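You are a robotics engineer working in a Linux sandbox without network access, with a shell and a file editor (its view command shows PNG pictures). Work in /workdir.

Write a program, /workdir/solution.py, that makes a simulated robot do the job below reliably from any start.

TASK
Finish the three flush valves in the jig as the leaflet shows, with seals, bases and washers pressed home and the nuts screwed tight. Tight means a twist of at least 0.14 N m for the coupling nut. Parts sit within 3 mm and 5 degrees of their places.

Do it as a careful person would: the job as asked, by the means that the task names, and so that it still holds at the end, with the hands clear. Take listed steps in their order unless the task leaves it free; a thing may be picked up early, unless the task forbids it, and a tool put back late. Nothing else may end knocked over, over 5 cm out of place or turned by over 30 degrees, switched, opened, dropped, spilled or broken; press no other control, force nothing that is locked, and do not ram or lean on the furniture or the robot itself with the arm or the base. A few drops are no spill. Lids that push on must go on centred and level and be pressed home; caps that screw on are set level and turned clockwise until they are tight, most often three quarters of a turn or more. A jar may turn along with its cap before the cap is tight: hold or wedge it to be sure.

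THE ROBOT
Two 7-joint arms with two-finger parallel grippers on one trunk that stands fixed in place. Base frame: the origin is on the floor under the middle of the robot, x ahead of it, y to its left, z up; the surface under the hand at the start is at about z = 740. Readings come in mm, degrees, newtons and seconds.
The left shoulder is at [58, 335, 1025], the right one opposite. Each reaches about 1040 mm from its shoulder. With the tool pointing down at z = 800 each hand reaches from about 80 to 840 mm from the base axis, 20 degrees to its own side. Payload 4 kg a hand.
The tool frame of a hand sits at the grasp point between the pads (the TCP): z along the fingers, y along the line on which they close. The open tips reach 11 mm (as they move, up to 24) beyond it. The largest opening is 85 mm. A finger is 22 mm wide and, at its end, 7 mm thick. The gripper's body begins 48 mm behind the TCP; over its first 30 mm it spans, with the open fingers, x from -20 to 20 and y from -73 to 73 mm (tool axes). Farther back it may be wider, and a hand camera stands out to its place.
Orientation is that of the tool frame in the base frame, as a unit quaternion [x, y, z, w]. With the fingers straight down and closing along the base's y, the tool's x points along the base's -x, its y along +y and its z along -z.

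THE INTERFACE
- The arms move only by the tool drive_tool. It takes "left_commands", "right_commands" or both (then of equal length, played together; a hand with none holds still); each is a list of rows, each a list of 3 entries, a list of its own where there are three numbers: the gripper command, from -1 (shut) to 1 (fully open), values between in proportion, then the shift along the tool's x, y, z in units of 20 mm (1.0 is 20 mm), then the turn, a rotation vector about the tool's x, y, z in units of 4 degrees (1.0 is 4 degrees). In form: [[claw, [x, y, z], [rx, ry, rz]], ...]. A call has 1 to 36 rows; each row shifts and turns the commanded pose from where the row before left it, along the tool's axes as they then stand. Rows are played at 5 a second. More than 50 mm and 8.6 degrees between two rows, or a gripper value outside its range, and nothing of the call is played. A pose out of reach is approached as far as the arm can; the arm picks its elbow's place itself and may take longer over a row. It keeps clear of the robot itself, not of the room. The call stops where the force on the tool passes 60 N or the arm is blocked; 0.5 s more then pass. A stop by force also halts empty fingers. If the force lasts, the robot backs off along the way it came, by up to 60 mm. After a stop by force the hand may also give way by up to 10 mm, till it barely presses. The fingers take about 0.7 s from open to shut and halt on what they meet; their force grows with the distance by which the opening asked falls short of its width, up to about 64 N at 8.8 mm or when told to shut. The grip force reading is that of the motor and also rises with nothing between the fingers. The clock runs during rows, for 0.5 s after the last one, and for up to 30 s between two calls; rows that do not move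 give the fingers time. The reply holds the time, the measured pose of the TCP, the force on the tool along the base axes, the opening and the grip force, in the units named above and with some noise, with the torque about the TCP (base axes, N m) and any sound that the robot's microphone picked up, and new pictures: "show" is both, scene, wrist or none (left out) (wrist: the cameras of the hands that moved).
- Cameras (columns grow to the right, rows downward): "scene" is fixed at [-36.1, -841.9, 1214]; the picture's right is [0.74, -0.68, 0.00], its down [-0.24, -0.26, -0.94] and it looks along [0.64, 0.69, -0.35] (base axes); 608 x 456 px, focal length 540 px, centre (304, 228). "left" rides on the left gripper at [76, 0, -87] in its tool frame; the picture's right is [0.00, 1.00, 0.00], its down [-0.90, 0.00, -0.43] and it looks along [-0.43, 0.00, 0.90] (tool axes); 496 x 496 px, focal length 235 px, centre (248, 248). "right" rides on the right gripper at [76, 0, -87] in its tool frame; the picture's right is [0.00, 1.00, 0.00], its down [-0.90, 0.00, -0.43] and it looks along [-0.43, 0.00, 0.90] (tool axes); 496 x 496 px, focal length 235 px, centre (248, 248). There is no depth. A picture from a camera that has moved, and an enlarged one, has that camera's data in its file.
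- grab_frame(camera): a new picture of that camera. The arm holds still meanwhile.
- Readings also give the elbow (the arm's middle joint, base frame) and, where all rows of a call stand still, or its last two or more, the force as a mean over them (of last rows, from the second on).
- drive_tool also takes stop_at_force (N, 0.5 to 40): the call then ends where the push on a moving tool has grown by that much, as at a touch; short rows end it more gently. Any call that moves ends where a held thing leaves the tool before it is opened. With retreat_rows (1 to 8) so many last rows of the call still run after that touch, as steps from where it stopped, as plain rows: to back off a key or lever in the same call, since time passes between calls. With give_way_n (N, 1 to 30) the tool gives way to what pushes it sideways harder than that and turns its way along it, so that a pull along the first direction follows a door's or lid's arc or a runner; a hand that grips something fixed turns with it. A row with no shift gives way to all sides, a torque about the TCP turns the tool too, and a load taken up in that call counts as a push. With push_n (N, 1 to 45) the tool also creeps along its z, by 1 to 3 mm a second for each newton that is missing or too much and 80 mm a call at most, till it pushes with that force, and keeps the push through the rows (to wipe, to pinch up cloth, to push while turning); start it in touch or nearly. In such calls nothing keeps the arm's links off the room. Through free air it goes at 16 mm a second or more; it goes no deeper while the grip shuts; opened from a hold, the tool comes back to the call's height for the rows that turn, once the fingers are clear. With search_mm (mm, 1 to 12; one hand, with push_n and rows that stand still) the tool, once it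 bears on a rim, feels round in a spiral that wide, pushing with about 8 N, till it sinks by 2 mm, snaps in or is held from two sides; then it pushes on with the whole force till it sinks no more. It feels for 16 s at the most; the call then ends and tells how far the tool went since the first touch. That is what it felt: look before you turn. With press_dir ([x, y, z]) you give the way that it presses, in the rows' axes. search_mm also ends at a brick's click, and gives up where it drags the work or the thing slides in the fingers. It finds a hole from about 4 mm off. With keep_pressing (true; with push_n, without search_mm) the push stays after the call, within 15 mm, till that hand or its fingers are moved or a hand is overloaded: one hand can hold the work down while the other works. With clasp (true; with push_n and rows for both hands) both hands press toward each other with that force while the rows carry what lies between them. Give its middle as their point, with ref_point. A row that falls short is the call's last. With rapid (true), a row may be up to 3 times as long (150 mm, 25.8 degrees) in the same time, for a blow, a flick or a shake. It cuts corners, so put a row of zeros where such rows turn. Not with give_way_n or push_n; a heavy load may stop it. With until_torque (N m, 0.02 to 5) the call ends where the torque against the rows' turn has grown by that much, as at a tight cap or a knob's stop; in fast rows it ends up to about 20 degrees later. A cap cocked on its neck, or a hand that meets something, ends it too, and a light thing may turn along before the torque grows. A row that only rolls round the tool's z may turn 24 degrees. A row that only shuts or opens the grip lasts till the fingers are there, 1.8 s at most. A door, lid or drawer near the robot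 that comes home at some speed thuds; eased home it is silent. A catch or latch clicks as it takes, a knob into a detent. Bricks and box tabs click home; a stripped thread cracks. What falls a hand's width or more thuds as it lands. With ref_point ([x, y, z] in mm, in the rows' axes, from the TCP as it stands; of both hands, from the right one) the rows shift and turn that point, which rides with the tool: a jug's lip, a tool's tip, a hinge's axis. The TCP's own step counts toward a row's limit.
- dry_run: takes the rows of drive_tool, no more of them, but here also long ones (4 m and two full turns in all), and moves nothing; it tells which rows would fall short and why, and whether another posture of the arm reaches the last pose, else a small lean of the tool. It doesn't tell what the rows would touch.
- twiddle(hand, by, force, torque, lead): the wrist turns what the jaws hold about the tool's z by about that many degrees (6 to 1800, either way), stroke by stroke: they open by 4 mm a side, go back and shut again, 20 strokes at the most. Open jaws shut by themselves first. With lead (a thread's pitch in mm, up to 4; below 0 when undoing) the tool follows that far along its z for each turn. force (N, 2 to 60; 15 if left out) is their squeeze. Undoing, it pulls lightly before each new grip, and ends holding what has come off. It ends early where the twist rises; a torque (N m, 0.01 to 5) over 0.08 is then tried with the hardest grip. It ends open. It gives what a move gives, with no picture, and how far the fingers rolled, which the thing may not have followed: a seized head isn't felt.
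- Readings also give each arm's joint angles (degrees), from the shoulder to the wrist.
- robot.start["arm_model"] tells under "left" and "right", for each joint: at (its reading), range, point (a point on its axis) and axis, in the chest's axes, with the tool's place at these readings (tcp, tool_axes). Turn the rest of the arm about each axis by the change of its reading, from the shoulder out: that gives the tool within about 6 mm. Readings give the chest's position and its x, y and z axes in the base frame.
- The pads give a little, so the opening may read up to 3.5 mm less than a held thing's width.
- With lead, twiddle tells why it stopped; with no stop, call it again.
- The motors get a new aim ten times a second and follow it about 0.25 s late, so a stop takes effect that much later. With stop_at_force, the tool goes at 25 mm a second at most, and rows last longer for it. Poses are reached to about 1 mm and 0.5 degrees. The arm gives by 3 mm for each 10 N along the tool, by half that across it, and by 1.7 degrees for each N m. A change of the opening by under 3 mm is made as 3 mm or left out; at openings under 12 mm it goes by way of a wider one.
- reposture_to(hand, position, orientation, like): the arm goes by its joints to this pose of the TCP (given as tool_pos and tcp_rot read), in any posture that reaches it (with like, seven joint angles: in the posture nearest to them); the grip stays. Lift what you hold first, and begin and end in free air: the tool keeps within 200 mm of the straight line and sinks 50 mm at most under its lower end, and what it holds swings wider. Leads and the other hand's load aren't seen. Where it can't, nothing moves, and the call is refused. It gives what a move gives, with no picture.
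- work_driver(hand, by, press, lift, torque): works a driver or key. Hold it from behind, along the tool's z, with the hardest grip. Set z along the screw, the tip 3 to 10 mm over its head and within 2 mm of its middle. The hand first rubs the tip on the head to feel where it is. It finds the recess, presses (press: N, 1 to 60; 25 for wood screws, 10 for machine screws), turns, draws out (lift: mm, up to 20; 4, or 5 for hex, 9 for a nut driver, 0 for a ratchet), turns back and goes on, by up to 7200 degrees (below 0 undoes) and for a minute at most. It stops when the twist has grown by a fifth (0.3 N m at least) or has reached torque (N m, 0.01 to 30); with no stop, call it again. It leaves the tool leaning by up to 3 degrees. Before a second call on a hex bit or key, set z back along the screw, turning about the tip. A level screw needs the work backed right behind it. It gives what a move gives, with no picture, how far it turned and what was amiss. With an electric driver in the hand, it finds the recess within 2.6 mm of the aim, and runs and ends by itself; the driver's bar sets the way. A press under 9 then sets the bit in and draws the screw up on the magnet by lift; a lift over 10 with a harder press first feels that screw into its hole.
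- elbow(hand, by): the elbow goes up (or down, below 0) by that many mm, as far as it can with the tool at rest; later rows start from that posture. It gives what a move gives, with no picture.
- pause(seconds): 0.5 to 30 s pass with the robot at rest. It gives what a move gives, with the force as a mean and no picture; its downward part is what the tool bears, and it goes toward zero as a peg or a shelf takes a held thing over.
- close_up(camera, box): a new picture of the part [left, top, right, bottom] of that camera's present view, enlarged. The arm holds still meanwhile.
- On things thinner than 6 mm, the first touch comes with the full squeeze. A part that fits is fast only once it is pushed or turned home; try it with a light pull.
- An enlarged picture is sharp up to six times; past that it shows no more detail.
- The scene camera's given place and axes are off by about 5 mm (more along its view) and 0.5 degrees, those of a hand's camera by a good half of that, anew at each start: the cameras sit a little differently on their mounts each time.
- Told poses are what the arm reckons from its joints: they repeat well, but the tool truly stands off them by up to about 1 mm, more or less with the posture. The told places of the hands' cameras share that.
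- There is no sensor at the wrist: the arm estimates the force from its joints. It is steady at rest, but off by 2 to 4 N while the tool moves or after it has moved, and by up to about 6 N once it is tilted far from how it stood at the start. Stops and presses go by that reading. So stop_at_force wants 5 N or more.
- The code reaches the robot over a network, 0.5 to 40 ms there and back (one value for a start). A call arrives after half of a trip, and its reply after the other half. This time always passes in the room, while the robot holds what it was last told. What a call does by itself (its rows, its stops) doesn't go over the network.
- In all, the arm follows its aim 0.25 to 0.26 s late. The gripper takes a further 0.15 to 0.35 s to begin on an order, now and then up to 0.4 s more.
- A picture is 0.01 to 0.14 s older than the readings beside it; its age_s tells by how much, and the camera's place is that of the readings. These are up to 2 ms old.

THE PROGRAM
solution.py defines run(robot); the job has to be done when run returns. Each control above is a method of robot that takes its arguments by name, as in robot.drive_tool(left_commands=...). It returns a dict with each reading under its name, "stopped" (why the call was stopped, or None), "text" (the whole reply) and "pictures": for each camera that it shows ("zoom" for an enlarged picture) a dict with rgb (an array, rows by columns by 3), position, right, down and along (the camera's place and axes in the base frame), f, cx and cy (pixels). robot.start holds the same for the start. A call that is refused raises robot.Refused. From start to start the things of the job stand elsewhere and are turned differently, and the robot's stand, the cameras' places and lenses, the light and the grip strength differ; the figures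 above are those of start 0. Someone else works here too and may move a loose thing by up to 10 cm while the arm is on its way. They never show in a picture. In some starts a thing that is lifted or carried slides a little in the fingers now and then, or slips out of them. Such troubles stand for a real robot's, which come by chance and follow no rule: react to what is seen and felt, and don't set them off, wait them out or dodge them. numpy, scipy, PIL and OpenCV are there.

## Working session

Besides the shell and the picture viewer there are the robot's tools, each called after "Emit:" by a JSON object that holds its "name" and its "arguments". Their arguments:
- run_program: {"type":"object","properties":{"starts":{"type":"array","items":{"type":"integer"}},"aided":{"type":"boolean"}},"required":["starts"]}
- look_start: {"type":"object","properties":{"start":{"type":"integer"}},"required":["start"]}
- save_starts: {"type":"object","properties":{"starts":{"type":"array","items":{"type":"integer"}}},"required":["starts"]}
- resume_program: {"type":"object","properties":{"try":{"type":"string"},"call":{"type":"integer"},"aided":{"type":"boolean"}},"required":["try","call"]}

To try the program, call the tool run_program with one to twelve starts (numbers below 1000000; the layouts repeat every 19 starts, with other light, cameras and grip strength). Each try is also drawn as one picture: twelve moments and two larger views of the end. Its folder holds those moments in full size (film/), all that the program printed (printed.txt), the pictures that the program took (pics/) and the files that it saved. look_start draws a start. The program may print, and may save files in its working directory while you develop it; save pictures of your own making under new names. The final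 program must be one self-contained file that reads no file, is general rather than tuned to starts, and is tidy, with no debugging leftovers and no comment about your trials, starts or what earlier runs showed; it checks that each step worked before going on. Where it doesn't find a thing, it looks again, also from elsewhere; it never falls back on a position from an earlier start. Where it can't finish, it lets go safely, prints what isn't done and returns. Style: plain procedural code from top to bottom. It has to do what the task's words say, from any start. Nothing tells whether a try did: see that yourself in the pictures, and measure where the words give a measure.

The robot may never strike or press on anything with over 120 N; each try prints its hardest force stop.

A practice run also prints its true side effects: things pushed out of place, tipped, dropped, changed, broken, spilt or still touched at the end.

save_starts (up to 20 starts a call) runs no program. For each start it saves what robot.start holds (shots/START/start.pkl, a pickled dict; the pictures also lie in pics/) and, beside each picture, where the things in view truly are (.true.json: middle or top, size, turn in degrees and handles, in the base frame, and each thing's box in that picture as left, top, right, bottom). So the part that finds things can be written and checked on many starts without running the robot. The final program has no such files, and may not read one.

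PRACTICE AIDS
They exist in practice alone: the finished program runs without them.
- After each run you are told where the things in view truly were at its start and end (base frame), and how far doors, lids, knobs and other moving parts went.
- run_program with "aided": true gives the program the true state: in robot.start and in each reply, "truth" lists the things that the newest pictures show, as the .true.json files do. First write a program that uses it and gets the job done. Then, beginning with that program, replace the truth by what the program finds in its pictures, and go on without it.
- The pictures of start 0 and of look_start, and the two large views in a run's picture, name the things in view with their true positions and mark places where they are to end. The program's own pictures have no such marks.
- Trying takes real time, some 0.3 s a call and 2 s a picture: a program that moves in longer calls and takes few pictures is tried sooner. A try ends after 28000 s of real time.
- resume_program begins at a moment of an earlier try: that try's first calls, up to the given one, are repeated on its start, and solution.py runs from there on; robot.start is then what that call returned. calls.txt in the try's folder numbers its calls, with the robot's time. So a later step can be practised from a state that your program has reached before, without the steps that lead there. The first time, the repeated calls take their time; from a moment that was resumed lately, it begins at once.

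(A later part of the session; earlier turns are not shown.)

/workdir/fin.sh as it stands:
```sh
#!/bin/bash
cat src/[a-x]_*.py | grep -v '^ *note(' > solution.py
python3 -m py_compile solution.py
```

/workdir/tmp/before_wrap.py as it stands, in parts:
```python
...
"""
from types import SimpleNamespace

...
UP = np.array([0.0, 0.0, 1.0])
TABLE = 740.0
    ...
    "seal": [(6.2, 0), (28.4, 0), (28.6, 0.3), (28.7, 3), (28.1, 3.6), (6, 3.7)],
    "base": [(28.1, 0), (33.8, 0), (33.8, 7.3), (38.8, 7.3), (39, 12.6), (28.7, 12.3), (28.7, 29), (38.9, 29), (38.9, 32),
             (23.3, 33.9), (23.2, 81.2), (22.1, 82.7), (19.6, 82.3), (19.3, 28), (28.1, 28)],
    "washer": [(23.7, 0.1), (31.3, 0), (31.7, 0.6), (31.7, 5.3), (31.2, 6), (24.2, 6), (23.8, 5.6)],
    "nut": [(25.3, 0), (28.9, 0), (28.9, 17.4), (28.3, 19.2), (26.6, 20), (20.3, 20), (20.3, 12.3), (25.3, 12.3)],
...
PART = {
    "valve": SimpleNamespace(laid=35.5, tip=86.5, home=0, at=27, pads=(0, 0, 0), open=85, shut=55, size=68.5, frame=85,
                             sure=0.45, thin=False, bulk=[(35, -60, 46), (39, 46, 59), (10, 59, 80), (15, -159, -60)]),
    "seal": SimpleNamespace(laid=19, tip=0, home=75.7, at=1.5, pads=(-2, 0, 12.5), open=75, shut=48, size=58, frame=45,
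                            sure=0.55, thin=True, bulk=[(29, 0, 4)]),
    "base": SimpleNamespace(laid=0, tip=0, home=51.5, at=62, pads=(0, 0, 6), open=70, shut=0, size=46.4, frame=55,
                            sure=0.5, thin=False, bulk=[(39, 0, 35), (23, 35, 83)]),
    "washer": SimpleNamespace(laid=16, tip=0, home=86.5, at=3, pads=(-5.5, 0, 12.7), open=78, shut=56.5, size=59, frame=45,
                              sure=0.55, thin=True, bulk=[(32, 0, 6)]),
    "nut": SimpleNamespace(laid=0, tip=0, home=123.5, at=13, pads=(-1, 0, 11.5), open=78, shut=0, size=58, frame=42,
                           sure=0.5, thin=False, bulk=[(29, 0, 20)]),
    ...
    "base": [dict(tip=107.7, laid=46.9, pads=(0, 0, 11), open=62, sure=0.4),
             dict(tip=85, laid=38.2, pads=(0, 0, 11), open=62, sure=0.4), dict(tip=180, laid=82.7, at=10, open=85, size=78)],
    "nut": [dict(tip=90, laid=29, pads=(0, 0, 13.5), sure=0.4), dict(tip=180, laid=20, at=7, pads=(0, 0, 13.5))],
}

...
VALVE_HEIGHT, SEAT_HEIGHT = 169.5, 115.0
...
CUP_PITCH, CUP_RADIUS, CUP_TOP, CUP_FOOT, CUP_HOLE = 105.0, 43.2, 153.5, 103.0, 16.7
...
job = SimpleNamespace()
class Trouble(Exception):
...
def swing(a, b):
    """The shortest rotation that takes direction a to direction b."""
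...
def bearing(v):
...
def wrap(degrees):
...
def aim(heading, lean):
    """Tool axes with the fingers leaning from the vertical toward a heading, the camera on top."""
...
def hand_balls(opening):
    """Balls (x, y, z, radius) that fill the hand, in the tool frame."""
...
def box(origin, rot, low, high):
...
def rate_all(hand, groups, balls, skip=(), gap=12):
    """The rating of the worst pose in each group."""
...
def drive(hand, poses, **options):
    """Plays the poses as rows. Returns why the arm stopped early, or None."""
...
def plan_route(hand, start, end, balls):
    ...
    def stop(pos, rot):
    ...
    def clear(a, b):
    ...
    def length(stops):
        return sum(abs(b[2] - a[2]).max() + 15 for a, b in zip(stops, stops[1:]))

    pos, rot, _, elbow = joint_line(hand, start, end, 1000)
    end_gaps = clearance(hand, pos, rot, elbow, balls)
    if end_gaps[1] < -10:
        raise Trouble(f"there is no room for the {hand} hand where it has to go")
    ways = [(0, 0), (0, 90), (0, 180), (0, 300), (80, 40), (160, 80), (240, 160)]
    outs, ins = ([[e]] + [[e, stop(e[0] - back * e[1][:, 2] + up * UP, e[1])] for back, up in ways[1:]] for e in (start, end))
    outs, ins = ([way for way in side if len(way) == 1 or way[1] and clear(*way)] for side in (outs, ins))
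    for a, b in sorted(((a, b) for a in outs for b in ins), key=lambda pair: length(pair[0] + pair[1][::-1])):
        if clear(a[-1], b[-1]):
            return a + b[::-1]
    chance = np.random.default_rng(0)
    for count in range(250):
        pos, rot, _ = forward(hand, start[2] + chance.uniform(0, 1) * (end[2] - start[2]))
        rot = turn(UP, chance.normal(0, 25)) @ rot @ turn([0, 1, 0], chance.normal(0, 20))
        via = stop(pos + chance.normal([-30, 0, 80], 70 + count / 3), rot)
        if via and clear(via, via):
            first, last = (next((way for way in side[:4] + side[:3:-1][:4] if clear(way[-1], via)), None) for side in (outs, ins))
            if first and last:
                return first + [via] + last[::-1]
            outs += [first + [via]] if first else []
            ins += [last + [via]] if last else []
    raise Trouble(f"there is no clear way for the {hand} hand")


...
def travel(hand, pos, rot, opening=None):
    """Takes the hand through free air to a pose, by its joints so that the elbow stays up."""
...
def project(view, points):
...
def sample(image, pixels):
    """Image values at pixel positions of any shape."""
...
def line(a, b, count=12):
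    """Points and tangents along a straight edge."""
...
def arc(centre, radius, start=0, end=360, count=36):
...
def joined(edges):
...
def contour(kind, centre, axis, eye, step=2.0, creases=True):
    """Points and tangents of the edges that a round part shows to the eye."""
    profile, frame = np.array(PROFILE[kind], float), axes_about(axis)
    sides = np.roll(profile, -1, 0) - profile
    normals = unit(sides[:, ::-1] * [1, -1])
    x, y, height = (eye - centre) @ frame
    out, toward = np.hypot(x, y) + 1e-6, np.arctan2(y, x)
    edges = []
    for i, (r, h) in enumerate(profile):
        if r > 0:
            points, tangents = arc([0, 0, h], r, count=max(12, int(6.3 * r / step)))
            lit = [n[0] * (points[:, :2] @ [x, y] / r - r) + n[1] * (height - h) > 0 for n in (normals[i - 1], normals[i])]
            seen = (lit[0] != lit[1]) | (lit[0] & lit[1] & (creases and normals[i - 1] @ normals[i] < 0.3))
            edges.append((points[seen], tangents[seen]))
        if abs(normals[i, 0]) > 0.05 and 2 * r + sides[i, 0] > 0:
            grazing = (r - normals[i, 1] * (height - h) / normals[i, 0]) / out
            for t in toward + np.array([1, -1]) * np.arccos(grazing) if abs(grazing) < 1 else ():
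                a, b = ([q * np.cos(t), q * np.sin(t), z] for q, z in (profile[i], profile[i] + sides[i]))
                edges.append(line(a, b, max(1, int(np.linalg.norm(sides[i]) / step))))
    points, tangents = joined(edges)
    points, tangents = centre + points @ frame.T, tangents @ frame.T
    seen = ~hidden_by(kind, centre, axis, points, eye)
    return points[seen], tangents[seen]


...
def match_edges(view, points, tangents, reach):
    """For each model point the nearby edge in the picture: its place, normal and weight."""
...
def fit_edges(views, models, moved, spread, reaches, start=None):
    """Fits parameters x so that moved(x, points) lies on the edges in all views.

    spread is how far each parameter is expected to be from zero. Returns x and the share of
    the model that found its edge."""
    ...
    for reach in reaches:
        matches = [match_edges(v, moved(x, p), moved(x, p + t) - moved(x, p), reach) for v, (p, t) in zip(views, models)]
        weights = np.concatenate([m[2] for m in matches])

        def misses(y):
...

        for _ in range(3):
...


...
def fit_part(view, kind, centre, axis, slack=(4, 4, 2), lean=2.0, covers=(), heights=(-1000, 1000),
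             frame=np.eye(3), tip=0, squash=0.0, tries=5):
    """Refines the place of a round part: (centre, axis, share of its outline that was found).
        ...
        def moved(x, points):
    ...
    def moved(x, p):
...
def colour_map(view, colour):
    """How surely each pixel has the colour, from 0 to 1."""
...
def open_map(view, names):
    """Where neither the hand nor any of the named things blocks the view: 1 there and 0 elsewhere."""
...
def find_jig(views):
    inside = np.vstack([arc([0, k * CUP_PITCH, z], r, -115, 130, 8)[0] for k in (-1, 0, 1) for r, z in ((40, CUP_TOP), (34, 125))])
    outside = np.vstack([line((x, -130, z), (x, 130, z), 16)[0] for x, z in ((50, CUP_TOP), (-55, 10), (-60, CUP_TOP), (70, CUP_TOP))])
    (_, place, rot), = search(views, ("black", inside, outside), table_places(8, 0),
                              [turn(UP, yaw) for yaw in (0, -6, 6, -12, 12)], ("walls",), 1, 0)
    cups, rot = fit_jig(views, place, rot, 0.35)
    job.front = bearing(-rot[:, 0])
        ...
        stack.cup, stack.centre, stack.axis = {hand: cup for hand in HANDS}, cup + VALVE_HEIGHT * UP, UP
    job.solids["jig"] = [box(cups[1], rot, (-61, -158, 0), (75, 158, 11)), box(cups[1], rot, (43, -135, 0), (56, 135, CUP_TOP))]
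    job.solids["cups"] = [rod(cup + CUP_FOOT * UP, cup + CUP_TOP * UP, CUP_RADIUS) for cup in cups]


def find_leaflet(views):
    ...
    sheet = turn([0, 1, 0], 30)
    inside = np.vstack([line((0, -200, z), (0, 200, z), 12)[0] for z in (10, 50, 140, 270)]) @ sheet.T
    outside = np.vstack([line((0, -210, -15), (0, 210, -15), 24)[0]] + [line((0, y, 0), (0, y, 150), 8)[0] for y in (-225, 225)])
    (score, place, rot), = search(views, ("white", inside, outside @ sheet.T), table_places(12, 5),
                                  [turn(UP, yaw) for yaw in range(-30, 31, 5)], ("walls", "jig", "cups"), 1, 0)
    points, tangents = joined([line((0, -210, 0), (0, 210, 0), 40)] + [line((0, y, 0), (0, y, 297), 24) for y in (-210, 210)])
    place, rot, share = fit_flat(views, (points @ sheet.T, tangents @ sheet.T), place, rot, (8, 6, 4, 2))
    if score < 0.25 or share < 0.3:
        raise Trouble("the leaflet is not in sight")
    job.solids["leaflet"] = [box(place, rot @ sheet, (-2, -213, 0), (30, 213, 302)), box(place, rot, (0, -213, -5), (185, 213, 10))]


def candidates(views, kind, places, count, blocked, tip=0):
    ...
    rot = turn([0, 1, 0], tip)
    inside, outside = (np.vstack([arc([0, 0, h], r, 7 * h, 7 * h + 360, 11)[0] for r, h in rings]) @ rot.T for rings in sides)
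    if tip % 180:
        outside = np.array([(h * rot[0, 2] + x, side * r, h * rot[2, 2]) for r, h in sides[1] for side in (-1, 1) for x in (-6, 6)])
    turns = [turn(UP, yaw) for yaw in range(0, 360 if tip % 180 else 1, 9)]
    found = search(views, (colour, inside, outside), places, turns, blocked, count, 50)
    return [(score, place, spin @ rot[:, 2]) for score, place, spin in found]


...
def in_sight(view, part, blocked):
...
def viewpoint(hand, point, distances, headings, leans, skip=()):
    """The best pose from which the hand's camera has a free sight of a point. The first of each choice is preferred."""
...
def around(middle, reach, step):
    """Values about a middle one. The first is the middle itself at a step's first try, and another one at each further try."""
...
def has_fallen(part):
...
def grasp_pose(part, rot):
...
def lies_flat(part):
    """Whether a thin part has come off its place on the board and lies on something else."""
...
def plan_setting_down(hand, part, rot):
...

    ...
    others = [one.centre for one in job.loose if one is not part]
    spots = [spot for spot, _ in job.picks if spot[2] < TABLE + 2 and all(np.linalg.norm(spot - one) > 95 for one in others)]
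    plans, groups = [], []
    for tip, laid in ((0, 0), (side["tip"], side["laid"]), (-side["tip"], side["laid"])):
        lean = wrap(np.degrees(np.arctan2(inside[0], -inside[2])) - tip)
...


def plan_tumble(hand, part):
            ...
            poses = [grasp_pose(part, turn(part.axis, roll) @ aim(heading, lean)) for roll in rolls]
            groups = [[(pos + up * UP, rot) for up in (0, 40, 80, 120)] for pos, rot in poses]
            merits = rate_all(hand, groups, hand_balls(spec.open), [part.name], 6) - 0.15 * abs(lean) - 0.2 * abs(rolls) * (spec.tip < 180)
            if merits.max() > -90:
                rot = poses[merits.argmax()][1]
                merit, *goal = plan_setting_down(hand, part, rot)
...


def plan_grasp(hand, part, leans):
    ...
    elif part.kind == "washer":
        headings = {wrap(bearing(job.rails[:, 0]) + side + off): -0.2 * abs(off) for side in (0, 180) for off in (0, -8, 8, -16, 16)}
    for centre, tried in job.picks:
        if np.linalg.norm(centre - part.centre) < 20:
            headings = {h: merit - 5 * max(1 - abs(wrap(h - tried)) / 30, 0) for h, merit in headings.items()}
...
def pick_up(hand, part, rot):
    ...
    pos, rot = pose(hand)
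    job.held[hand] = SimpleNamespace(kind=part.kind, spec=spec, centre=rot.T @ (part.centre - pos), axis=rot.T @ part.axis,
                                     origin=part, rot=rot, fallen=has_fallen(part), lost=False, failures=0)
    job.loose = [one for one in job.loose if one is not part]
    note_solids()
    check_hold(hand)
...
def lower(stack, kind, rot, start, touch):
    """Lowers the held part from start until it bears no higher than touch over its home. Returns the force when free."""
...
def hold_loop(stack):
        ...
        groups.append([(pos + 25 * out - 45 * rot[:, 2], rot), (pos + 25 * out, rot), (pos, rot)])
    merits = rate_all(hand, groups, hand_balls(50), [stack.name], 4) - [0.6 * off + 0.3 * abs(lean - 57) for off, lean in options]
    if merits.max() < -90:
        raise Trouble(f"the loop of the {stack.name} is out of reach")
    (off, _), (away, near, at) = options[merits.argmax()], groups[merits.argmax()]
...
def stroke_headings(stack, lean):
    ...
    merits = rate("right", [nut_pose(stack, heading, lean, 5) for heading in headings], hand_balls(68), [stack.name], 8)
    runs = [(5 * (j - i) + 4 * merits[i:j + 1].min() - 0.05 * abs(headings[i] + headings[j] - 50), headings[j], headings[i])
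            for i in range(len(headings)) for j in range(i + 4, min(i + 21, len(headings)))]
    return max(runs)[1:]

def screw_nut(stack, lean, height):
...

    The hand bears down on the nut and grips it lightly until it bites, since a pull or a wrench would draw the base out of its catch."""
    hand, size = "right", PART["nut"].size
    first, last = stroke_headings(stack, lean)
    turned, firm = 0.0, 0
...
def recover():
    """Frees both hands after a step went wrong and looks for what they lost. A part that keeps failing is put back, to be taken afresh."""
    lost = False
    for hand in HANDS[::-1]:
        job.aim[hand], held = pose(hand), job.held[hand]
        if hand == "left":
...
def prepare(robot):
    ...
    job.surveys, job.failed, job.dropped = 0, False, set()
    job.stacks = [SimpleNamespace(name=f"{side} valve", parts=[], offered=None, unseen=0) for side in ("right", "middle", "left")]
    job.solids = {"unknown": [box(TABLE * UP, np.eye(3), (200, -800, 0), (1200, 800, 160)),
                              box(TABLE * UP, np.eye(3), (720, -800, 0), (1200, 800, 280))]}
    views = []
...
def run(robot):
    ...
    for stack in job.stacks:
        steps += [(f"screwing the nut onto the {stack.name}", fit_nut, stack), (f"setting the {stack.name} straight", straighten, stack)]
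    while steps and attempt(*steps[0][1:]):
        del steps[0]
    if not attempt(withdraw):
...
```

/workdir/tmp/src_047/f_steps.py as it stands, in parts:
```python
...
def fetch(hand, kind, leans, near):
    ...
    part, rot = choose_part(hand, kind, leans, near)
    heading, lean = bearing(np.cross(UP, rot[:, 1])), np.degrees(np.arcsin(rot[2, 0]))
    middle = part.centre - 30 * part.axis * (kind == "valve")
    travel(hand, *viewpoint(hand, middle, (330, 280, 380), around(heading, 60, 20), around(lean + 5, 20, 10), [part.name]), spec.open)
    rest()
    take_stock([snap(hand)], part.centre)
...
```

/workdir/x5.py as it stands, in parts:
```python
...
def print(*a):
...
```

```bash
cd /workdir; cp -r src tmp/src_053; cat > e6.py <<'EOF'
import glob
R={}
def r(f,n,text,count=1): R.setdefault(f,[]).append((n,count,text.lstrip('\n').rstrip('\n')))
r('a',33,'''
    "base": [(28.1, 0), (33.8, 0), (33.8, 7.3), (38.8, 7.3), (39, 12.6), (28.7, 12.3), (28.7, 29), (38.9, 29),
             (38.9, 32), (23.3, 33.9), (23.2, 81.2), (22.1, 82.7), (19.6, 82.3), (19.3, 28), (28.1, 28)],''',2)
r('a',66,'''
    "washer": SimpleNamespace(laid=16, tip=0, home=86.5, at=3, pads=(-5.5, 0, 12.7), open=78, shut=56.5, size=59,
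                              frame=45, sure=0.55, thin=True, bulk=[(32, 0, 6)]),''',2)
r('a',75,'''
             dict(tip=85, laid=38.2, pads=(0, 0, 11), open=62, sure=0.4),
             dict(tip=180, laid=82.7, at=10, open=85, size=78)],''')
r('c',95,'''
    poses = [(centre + spin @ (pos - centre) + axis * along, spin @ rot) for spin, along in spins]
    return drive(hand, poses, **options)''')
r('c',150,'''
    outs, ins = ([[e]] + [[e, stop(e[0] - back * e[1][:, 2] + up * UP, e[1])] for back, up in ways[1:]]
                 for e in (start, end))''')
r('c',161,'''
            first, last = (next((way for way in side[:4] + side[:3:-1][:4] if clear(way[-1], via)), None)
                           for side in (outs, ins))''')
r('d',101,'''
            lit = [n[0] * (points[:, :2] @ [x, y] / r - r) + n[1] * (height - h) > 0
                   for n in (normals[i - 1], normals[i])]''')
r('d',154,'''
        matches = [match_edges(v, moved(x, p), moved(x, p + t) - moved(x, p), reach)
                   for v, (p, t) in zip(views, models)]''')
r('d',239,'''
    spread = np.array([10, 10, 20, 1.2, 1.2, 1.2])
    x, share = fit_edges([view], [model], moved, spread, (6, 4, 3, 2), np.r_[start, 0, 0, 0])''')
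r('e',85,'''
    seen = np.max([sample(open_map(view, ()) * colour_map(view, "table"), np.clip(project(view, places), -9, 9000))
                   for view in views], 0)''')
r('e',130,'''
    inside = np.vstack([arc([0, k * CUP_PITCH, z], r, -115, 130, 8)[0]
                        for k in (-1, 0, 1) for r, z in ((40, CUP_TOP), (34, 125))])
    outside = np.vstack([line((x, -130, z), (x, 130, z), 16)[0]
                         for x, z in ((50, CUP_TOP), (-55, 10), (-60, CUP_TOP), (70, CUP_TOP))])''',2)
r('e',138,'''
    job.solids["jig"] = [box(cups[1], rot, (-61, -158, 0), (75, 158, 11)),
                         box(cups[1], rot, (43, -135, 0), (56, 135, CUP_TOP))]''')
r('e',146,'''
    outside = np.vstack([line((0, -210, -15), (0, 210, -15), 24)[0]]
                        + [line((0, y, 0), (0, y, 150), 8)[0] for y in (-225, 225)])''')
r('e',149,'''
    points, tangents = joined([line((0, -210, 0), (0, 210, 0), 40)]
                              + [line((0, y, 0), (0, y, 297), 24) for y in (-210, 210)])''')
r('e',153,'''
    job.solids["leaflet"] = [box(place, rot @ sheet, (-2, -213, 0), (30, 213, 302)),
                             box(place, rot, (0, -213, -5), (185, 213, 10))]''')
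r('e',160,'''
    inside, outside = (np.vstack([arc([0, 0, h], r, 7 * h, 7 * h + 360, 11)[0] for r, h in rings]) @ rot.T
                       for rings in sides)''')
r('e',162,'''
        outside = np.array([(h * rot[0, 2] + x, side * r, h * rot[2, 2])
                            for r, h in sides[1] for side in (-1, 1) for x in (-6, 6)])''')
r('e',191,'''
    fixed = ("walls", "jig", "cups", "leaflet", "rails")
    job.solids = {name: solids for name, solids in job.solids.items() if name in fixed}''')
r('e',205,'''
    in_hands = sum(bool(held) and held.kind == kind for held in job.held.values())
    return 3 - sum(kind in stack.parts for stack in job.stacks) - in_hands''')
r('e',226,'''
                lean = 3 if tip % 180 else 0.1
                part.centre, tilted, share = fit_part(view, kind, centre, axis, (6, 6, 0.1), lean, tries=2)''')
r('e',236,'''
        tall = {"valve": (), "base": ("valve",)}.get(kind, ("valve", "base"))
        blocked = fixed + [part.name for part in job.loose if part.kind in tall]
        unseen = [part for part in job.loose if part.kind == kind and (
            max(in_sight(view, part, blocked) for view in views) < 0.95
            or near is not None and np.linalg.norm(part.centre - near) > 240)]''',3)
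r('e',271,'''
    """Values about a middle one. The middle comes first at a step's first try, and another at each further try."""''')
r('f',41,'''
    steady = 0.3 if kind == "washer" else 2
    for slack, lean, tip in (((7, 1, 10), steady, 0), ((9, 1, 12), 2, 12), ((14, 1, 30), 3, 26)):''')
r('f',89,'''
    spots = [spot for spot, _ in job.picks
             if spot[2] < TABLE + 2 and all(np.linalg.norm(spot - one) > 95 for one in others)]''')
r('f',93,'''
        for spot, heading in product(spots[-6:], range(-160, 200, 20)) if abs(lean) < 75 else ():''')
r('f',99,'''
            next_grip = grasp_pose(goal, aim(bearing(-axis), 60) if tip else aim(20, 28))
            groups.append([(pos, down), (pos + 110 * UP, down), next_grip])''')
r('f',101,'''
    rated = [(merit + plan[0], *plan[1:]) for merit, plan in zip(merits, plans)]
    return max(rated, key=lambda plan: plan[0], default=(-200,))''')
r('f',112,'''
            merits = rate_all(hand, groups, hand_balls(spec.open), [part.name], 6)
            merits -= 0.15 * abs(lean) + 0.2 * abs(rolls) * (spec.tip < 180)''')
r('f',125,'''
    headings = {h: -0.03 * abs(wrap(h - 20)) for h in range(-170, 190, 10)}
    if part.kind == "valve":
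        headings = {bearing(part.axis): 0}
    elif lies_flat(part):''',2)
r('f',130,'''
        headings = {wrap(bearing(job.rails[:, 0]) + side + off): -0.2 * abs(off)
                    for side in (0, 180) for off in (0, -8, 8, -16, 16)}''')
r('f',136,'''
    groups = [[(pos + up * UP, rot) for up in (0, 40, 80, 120)] for pos, rot in poses]
    merits = rate_all(hand, groups, hand_balls(PART[part.kind].open), ("table", part.name))''',2)
r('f',163,'''
    lean = 2 if spec.tip % 180 else 0.2
    fits = [(*fit_part(view, part.kind, *guess, (7, 7, 1), lean), guess[1]) for guess in guesses]''')
r('f',180,'''
    heading, lean = bearing(np.cross(UP, rot[:, 1])), np.degrees(np.arcsin(rot[2, 0]))
    if has_fallen(part):
        heading, lean = 20, 25''')
r('f',182,'''
    headings = around(heading, 60, 20)
    travel(hand, *viewpoint(hand, middle, (330, 280, 380), headings, around(lean + 5, 20, 10), [part.name]))''')
r('f',211,'''
    job.held[hand] = SimpleNamespace(
        kind=part.kind, spec=spec, centre=rot.T @ (part.centre - pos), axis=rot.T @ part.axis,
        origin=part, rot=rot, fallen=has_fallen(part), lost=False, failures=0)''',2)
r('f',271,'''
    centre, axis, _ = fit_part(view, "valve", stack.centre, stack.axis, (4, 0.5, 1), 0.1, (), (-160, -105), frame)''')
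r('f',284,'''
    groups = [[(pos + z * UP, rot) for z in (VALVE_HEIGHT, 365)] for pos, rot in upright]
    merits = rate_all(hand, groups, hand_balls(85), gap=8)''')
r('f',341,'''
    point = stack.cup["right"] + (VALVE_HEIGHT + spec.home + spec.at + (10 if kind == "nut" else 60)) * UP
    for lean in (25, 30, 35, 40, 20, 15, 10):
        poses = [(point - aim(h, lean) @ spec.pads, aim(h, lean)) for h in range(-30, 110, 10)]''',3)
r('f',351,'''
    """Updates how the valve stands from the picture of its top part, taking the parts in hidden as not on it."""''')
r('f',381,'''
    """Measures the held part and the valve with one camera, and brings the part over it. Returns the tool axes."""''')
r('f',412,'''
    """Lowers the held part from start until it bears no higher than touch over its home. Returns the force at start."""''')
r('f',462,'''
    """Looks down on the valve's top part. Returns how high it lies over its home, or None where it is not seen."""''')
r('f',477,'''
        span = 24 if kind == "washer" else 6
        frame = np.column_stack([np.cross(stack.rot[:, 1], axis), stack.rot[:, 1], axis])
        guess = home + (span - 2) * axis
        centre, _, share = fit_part(view, kind, guess, axis, (3, 3, span), 5, covers, frame=frame, tip=28)''',2)
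r('f',548,'''
    merits = rate_all(hand, groups, hand_balls(50), [stack.name], 4)
    merits -= [0.6 * off + 0.3 * abs(lean - 57) for off, lean in options]''')
r('f',584,'''
    nut = SimpleNamespace(kind="nut", centre=centre + height * axis, axis=axis)
    return grasp_pose(nut, swing(UP, axis) @ aim(heading, lean))''')
r('f',588,'''
    """Turns the right hand about the nut to a heading. It ends at the given height or, with sink, so much lower."""''')
r('f',603,'''
    runs = [(5 * (j - i) + 4 * merits[i:j + 1].min() - 0.05 * abs(headings[i] + headings[j] - 50),
             headings[j], headings[i])''')
r('f',611,'''
    The hand bears down on the nut and grips it lightly until it bites, since a pull or a wrench
    would draw the base out of its catch."""''')
r('f',728,'''
    """Frees both hands after a step went wrong and looks for what they lost.

    A part that keeps failing is put back, to be taken afresh."""''')
r('f',756,'''
    job.stacks = [SimpleNamespace(name=f"{side} valve", parts=[], offered=None, unseen=0)
                  for side in ("right", "middle", "left")]''')
r('f',783,'''
    middle, headings = job.stacks[1].cup[hand], around(20 if hand == "right" else -20, 30, 15)
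    travel(hand, *viewpoint(hand, middle + CUP_TOP * UP, (190, 230), headings, (25, 35), ["jig", "cups"]))''',2)
r('f',822,'''
        steps += [(f"screwing the nut onto the {stack.name}", fit_nut, stack),
                  (f"setting the {stack.name} straight", straighten, stack)]''')
for f,edits in R.items():
    p,=glob.glob(f'src/{f}_*.py');L=open(p).read().split('\n')
    for n,c,t in sorted(edits,reverse=True): L[n-1:n-1+c]=t.split('\n')
    s='\n'.join(L)
    if f=='a': s=s.replace("from types import","from itertools import product\nfrom types import")
    open(p,'w').write(s)
for p in sorted(glob.glob('src/[a-x]_*.py')):
    s=open(p).read().strip('\n')+'\n'
    open(p,'w').write(('' if 'a_head' in p else '\n\n')+s)
EOF
python3 e6.py; ./fin.sh; awk 'length>120{print FNR": "$0}' solution.py; python3 - <<'EOF'
import ast,difflib
a,b=(ast.unparse(ast.parse(open(p).read())).split('\n') for p in ('/workdir/tmp/before_wrap.py','/workdir/solution.py'))
for l in difflib.unified_diff(a,b,n=0,lineterm=''):
    if not l.startswith('@@') and '"""' not in l: print(l[:200])
EOF
```

```text
--- 
+++ 
+from itertools import product
-    return drive(hand, [(centre + spin @ (pos - centre) + axis * along, spin @ rot) for spin, along in spins], **options)
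+    poses = [(centre + spin @ (pos - centre) + axis * along, spin @ rot) for spin, along in spins]
+    return drive(hand, poses, **options)
-    x, share = fit_edges([view], [model], moved, np.array([10, 10, 20, 1.2, 1.2, 1.2]), (6, 4, 3, 2), np.r_[start, 0, 0, 0])
+    spread = np.array([10, 10, 20, 1.2, 1.2, 1.2])
+    x, share = fit_edges([view], [model], moved, spread, (6, 4, 3, 2), np.r_[start, 0, 0, 0])
-    seen = np.max([sample(open_map(v, ()) * colour_map(v, 'table'), np.clip(project(v, places), -9, 9000)) for v in views], 0)
+    seen = np.max([sample(open_map(view, ()) * colour_map(view, 'table'), np.clip(project(view, places), -9, 9000)) for view in views], 0)
-    job.solids = {name: solids for name, solids in job.solids.items() if name in ('walls', 'jig', 'cups', 'leaflet', 'rails')}
+    fixed = ('walls', 'jig', 'cups', 'leaflet', 'rails')
+    job.solids = {name: solids for name, solids in job.solids.items() if name in fixed}
-    return 3 - sum((kind in stack.parts for stack in job.stacks)) - sum((bool(held) and held.kind == kind for held in job.held.values()))
+    in_hands = sum((bool(held) and held.kind == kind for held in job.held.values()))
+    return 3 - sum((kind in stack.parts for stack in job.stacks)) - in_hands
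-                part.centre, tilted, share = fit_part(view, kind, centre, axis, (6, 6, 0.1), 3 if tip % 180 else 0.1, tries=2)
+                lean = 3 if tip % 180 else 0.1
+                part.centre, tilted, share = fit_part(view, kind, centre, axis, (6, 6, 0.1), lean, tries=2)
-        blocked = fixed + [part.name for part in job.loose if part.kind != kind and part.kind in ('valve', 'base') and (kind != 'valve')]
+        tall = {'valve': (), 'base': ('valve',)}.get(kind, ('valve', 'base'))
+        blocked = fixed + [part.name for part in job.loose if part.kind in tall]
-    for slack, lean, tip in (((7, 1, 10), 0.3 if kind == 'washer' else 2, 0), ((9, 1, 12), 2, 12), ((14, 1, 30), 3, 26)):
+    steady = 0.3 if kind == 'washer' else 2
+    for slack, lean, tip in (((7, 1, 10), steady, 0), ((9, 1, 12), 2, 12), ((14, 1, 30), 3, 26)):
-        for spot, heading in [(spot, heading) for spot in spots[-6:] for heading in range(-160, 200, 20) if abs(lean) < 75]:
+        for spot, heading in product(spots[-6:], range(-160, 200, 20)) if abs(lean) < 75 else ():
-            groups.append([(pos, down), (pos + 110 * UP, down), grasp_pose(goal, aim(bearing(-axis), 60) if tip else aim(20, 28))])
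+            next_grip = grasp_pose(goal, aim(bearing(-axis), 60) if tip else aim(20, 28))
+            groups.append([(pos, down), (pos + 110 * UP, down), next_grip])
-    return max([(merit + plan[0], *plan[1:]) for merit, plan in zip(merits, plans)], key=lambda plan: plan[0], default=(-200,))
+    rated = [(merit + plan[0], *plan[1:]) for merit, plan in zip(merits, plans)]
+    return max(rated, key=lambda plan: plan[0], default=(-200,))
-            merits = rate_all(hand, groups, hand_balls(spec.open), [part.name], 6) - 0.15 * abs(lean) - 0.2 * abs(rolls) * (spec.tip < 180)
+            merits = rate_all(hand, groups, hand_balls(spec.open), [part.name], 6)
+            merits -= 0.15 * abs(lean) + 0.2 * abs(rolls) * (spec.tip < 180)
-    headings = {bearing(part.axis): 0} if part.kind == 'valve' else {h: -0.03 * abs(wrap(h - 20)) for h in range(-170, 190, 10)}
-    if lies_flat(part):
+    headings = {h: -0.03 * abs(wrap(h - 20)) for h in range(-170, 190, 10)}
+    if part.kind == 'valve':
+        headings = {bearing(part.axis): 0}
+    elif lies_flat(part):
-    balls = hand_balls(PART[part.kind].open)
-    merits = rate_all(hand, [[(pos + up * UP, rot) for up in (0, 40, 80, 120)] for pos, rot in poses], balls, ('table', part.name))
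+    groups = [[(pos + up * UP, rot) for up in (0, 40, 80, 120)] for pos, rot in poses]
+    merits = rate_all(hand, groups, hand_balls(PART[part.kind].open), ('table', part.name))
-    fits = [(*fit_part(view, part.kind, *guess, (7, 7, 1), 2 if spec.tip % 180 else 0.2), guess[1]) for guess in guesses]
+    lean = 2 if spec.tip % 180 else 0.2
+    fits = [(*fit_part(view, part.kind, *guess, (7, 7, 1), lean), guess[1]) for guess in guesses]
-    heading, lean = (20, 25) if has_fallen(part) else (bearing(np.cross(UP, rot[:, 1])), np.degrees(np.arcsin(rot[2, 0])))
+    heading, lean = (bearing(np.cross(UP, rot[:, 1])), np.degrees(np.arcsin(rot[2, 0])))
+    if has_fallen(part):
+        heading, lean = (20, 25)
-    travel(hand, *viewpoint(hand, middle, (330, 280, 380), around(heading, 60, 20), around(lean + 5, 20, 10), [part.name]))
+    headings = around(heading, 60, 20)
+    travel(hand, *viewpoint(hand, middle, (330, 280, 380), headings, around(lean + 5, 20, 10), [part.name]))
-    centre, axis, _ = fit_part(view, 'valve', stack.centre, stack.axis, (4, 0.5, 1), 0.1, heights=(-160, -105), frame=frame)
+    centre, axis, _ = fit_part(view, 'valve', stack.centre, stack.axis, (4, 0.5, 1), 0.1, (), (-160, -105), frame)
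-    merits = rate_all(hand, [[(pos + z * UP, rot) for z in (VALVE_HEIGHT, 365)] for pos, rot in upright], hand_balls(85), gap=8)
+    groups = [[(pos + z * UP, rot) for z in (VALVE_HEIGHT, 365)] for pos, rot in upright]
+    merits = rate_all(hand, groups, hand_balls(85), gap=8)
-    point = stack.cup['right'] + (VALVE_HEIGHT + spec.home + spec.at) * UP
+    point = stack.cup['right'] + (VALVE_HEIGHT + spec.home + spec.at + (10 if kind == 'nut' else 60)) * UP
-        poses = [(point + (60 if kind != 'nut' else 10) * UP - aim(h, lean) @ spec.pads, aim(h, lean)) for h in range(-30, 110, 10)]
+        poses = [(point - aim(h, lean) @ spec.pads, aim(h, lean)) for h in range(-30, 110, 10)]
-        span, frame = (24 if kind == 'washer' else 6, np.column_stack([np.cross(stack.rot[:, 1], axis), stack.rot[:, 1], axis]))
-        centre, _, share = fit_part(view, kind, home + (span - 2) * axis, axis, (3, 3, span), 5, covers, frame=frame, tip=28)
+        span = 24 if kind == 'washer' else 6
+        frame = np.column_stack([np.cross(stack.rot[:, 1], axis), stack.rot[:, 1], axis])
+        guess = home + (span - 2) * axis
+        centre, _, share = fit_part(view, kind, guess, axis, (3, 3, span), 5, covers, frame=frame, tip=28)
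-    merits = rate_all(hand, groups, hand_balls(50), [stack.name], 4) - [0.6 * off + 0.3 * abs(lean - 57) for off, lean in options]
+    merits = rate_all(hand, groups, hand_balls(50), [stack.name], 4)
+    merits -= [0.6 * off + 0.3 * abs(lean - 57) for off, lean in options]
-    return grasp_pose(SimpleNamespace(kind='nut', centre=centre + height * axis, axis=axis), swing(UP, axis) @ aim(heading, lean))
+    nut = SimpleNamespace(kind='nut', centre=centre + height * axis, axis=axis)
+    return grasp_pose(nut, swing(UP, axis) @ aim(heading, lean))
+    The hand bears down on the nut and grips it lightly until it bites, since a pull or a wrench
+
-    middle, heading = (job.stacks[1].cup[hand], 20 if hand == 'right' else -20)
-    travel(hand, *viewpoint(hand, middle + CUP_TOP * UP, (190, 230), around(heading, 30, 15), (25, 35), ['jig', 'cups']))
+    middle, headings = (job.stacks[1].cup[hand], around(20 if hand == 'right' else -20, 30, 15))
+    travel(hand, *viewpoint(hand, middle + CUP_TOP * UP, (190, 230), headings, (25, 35), ['jig', 'cups']))
```

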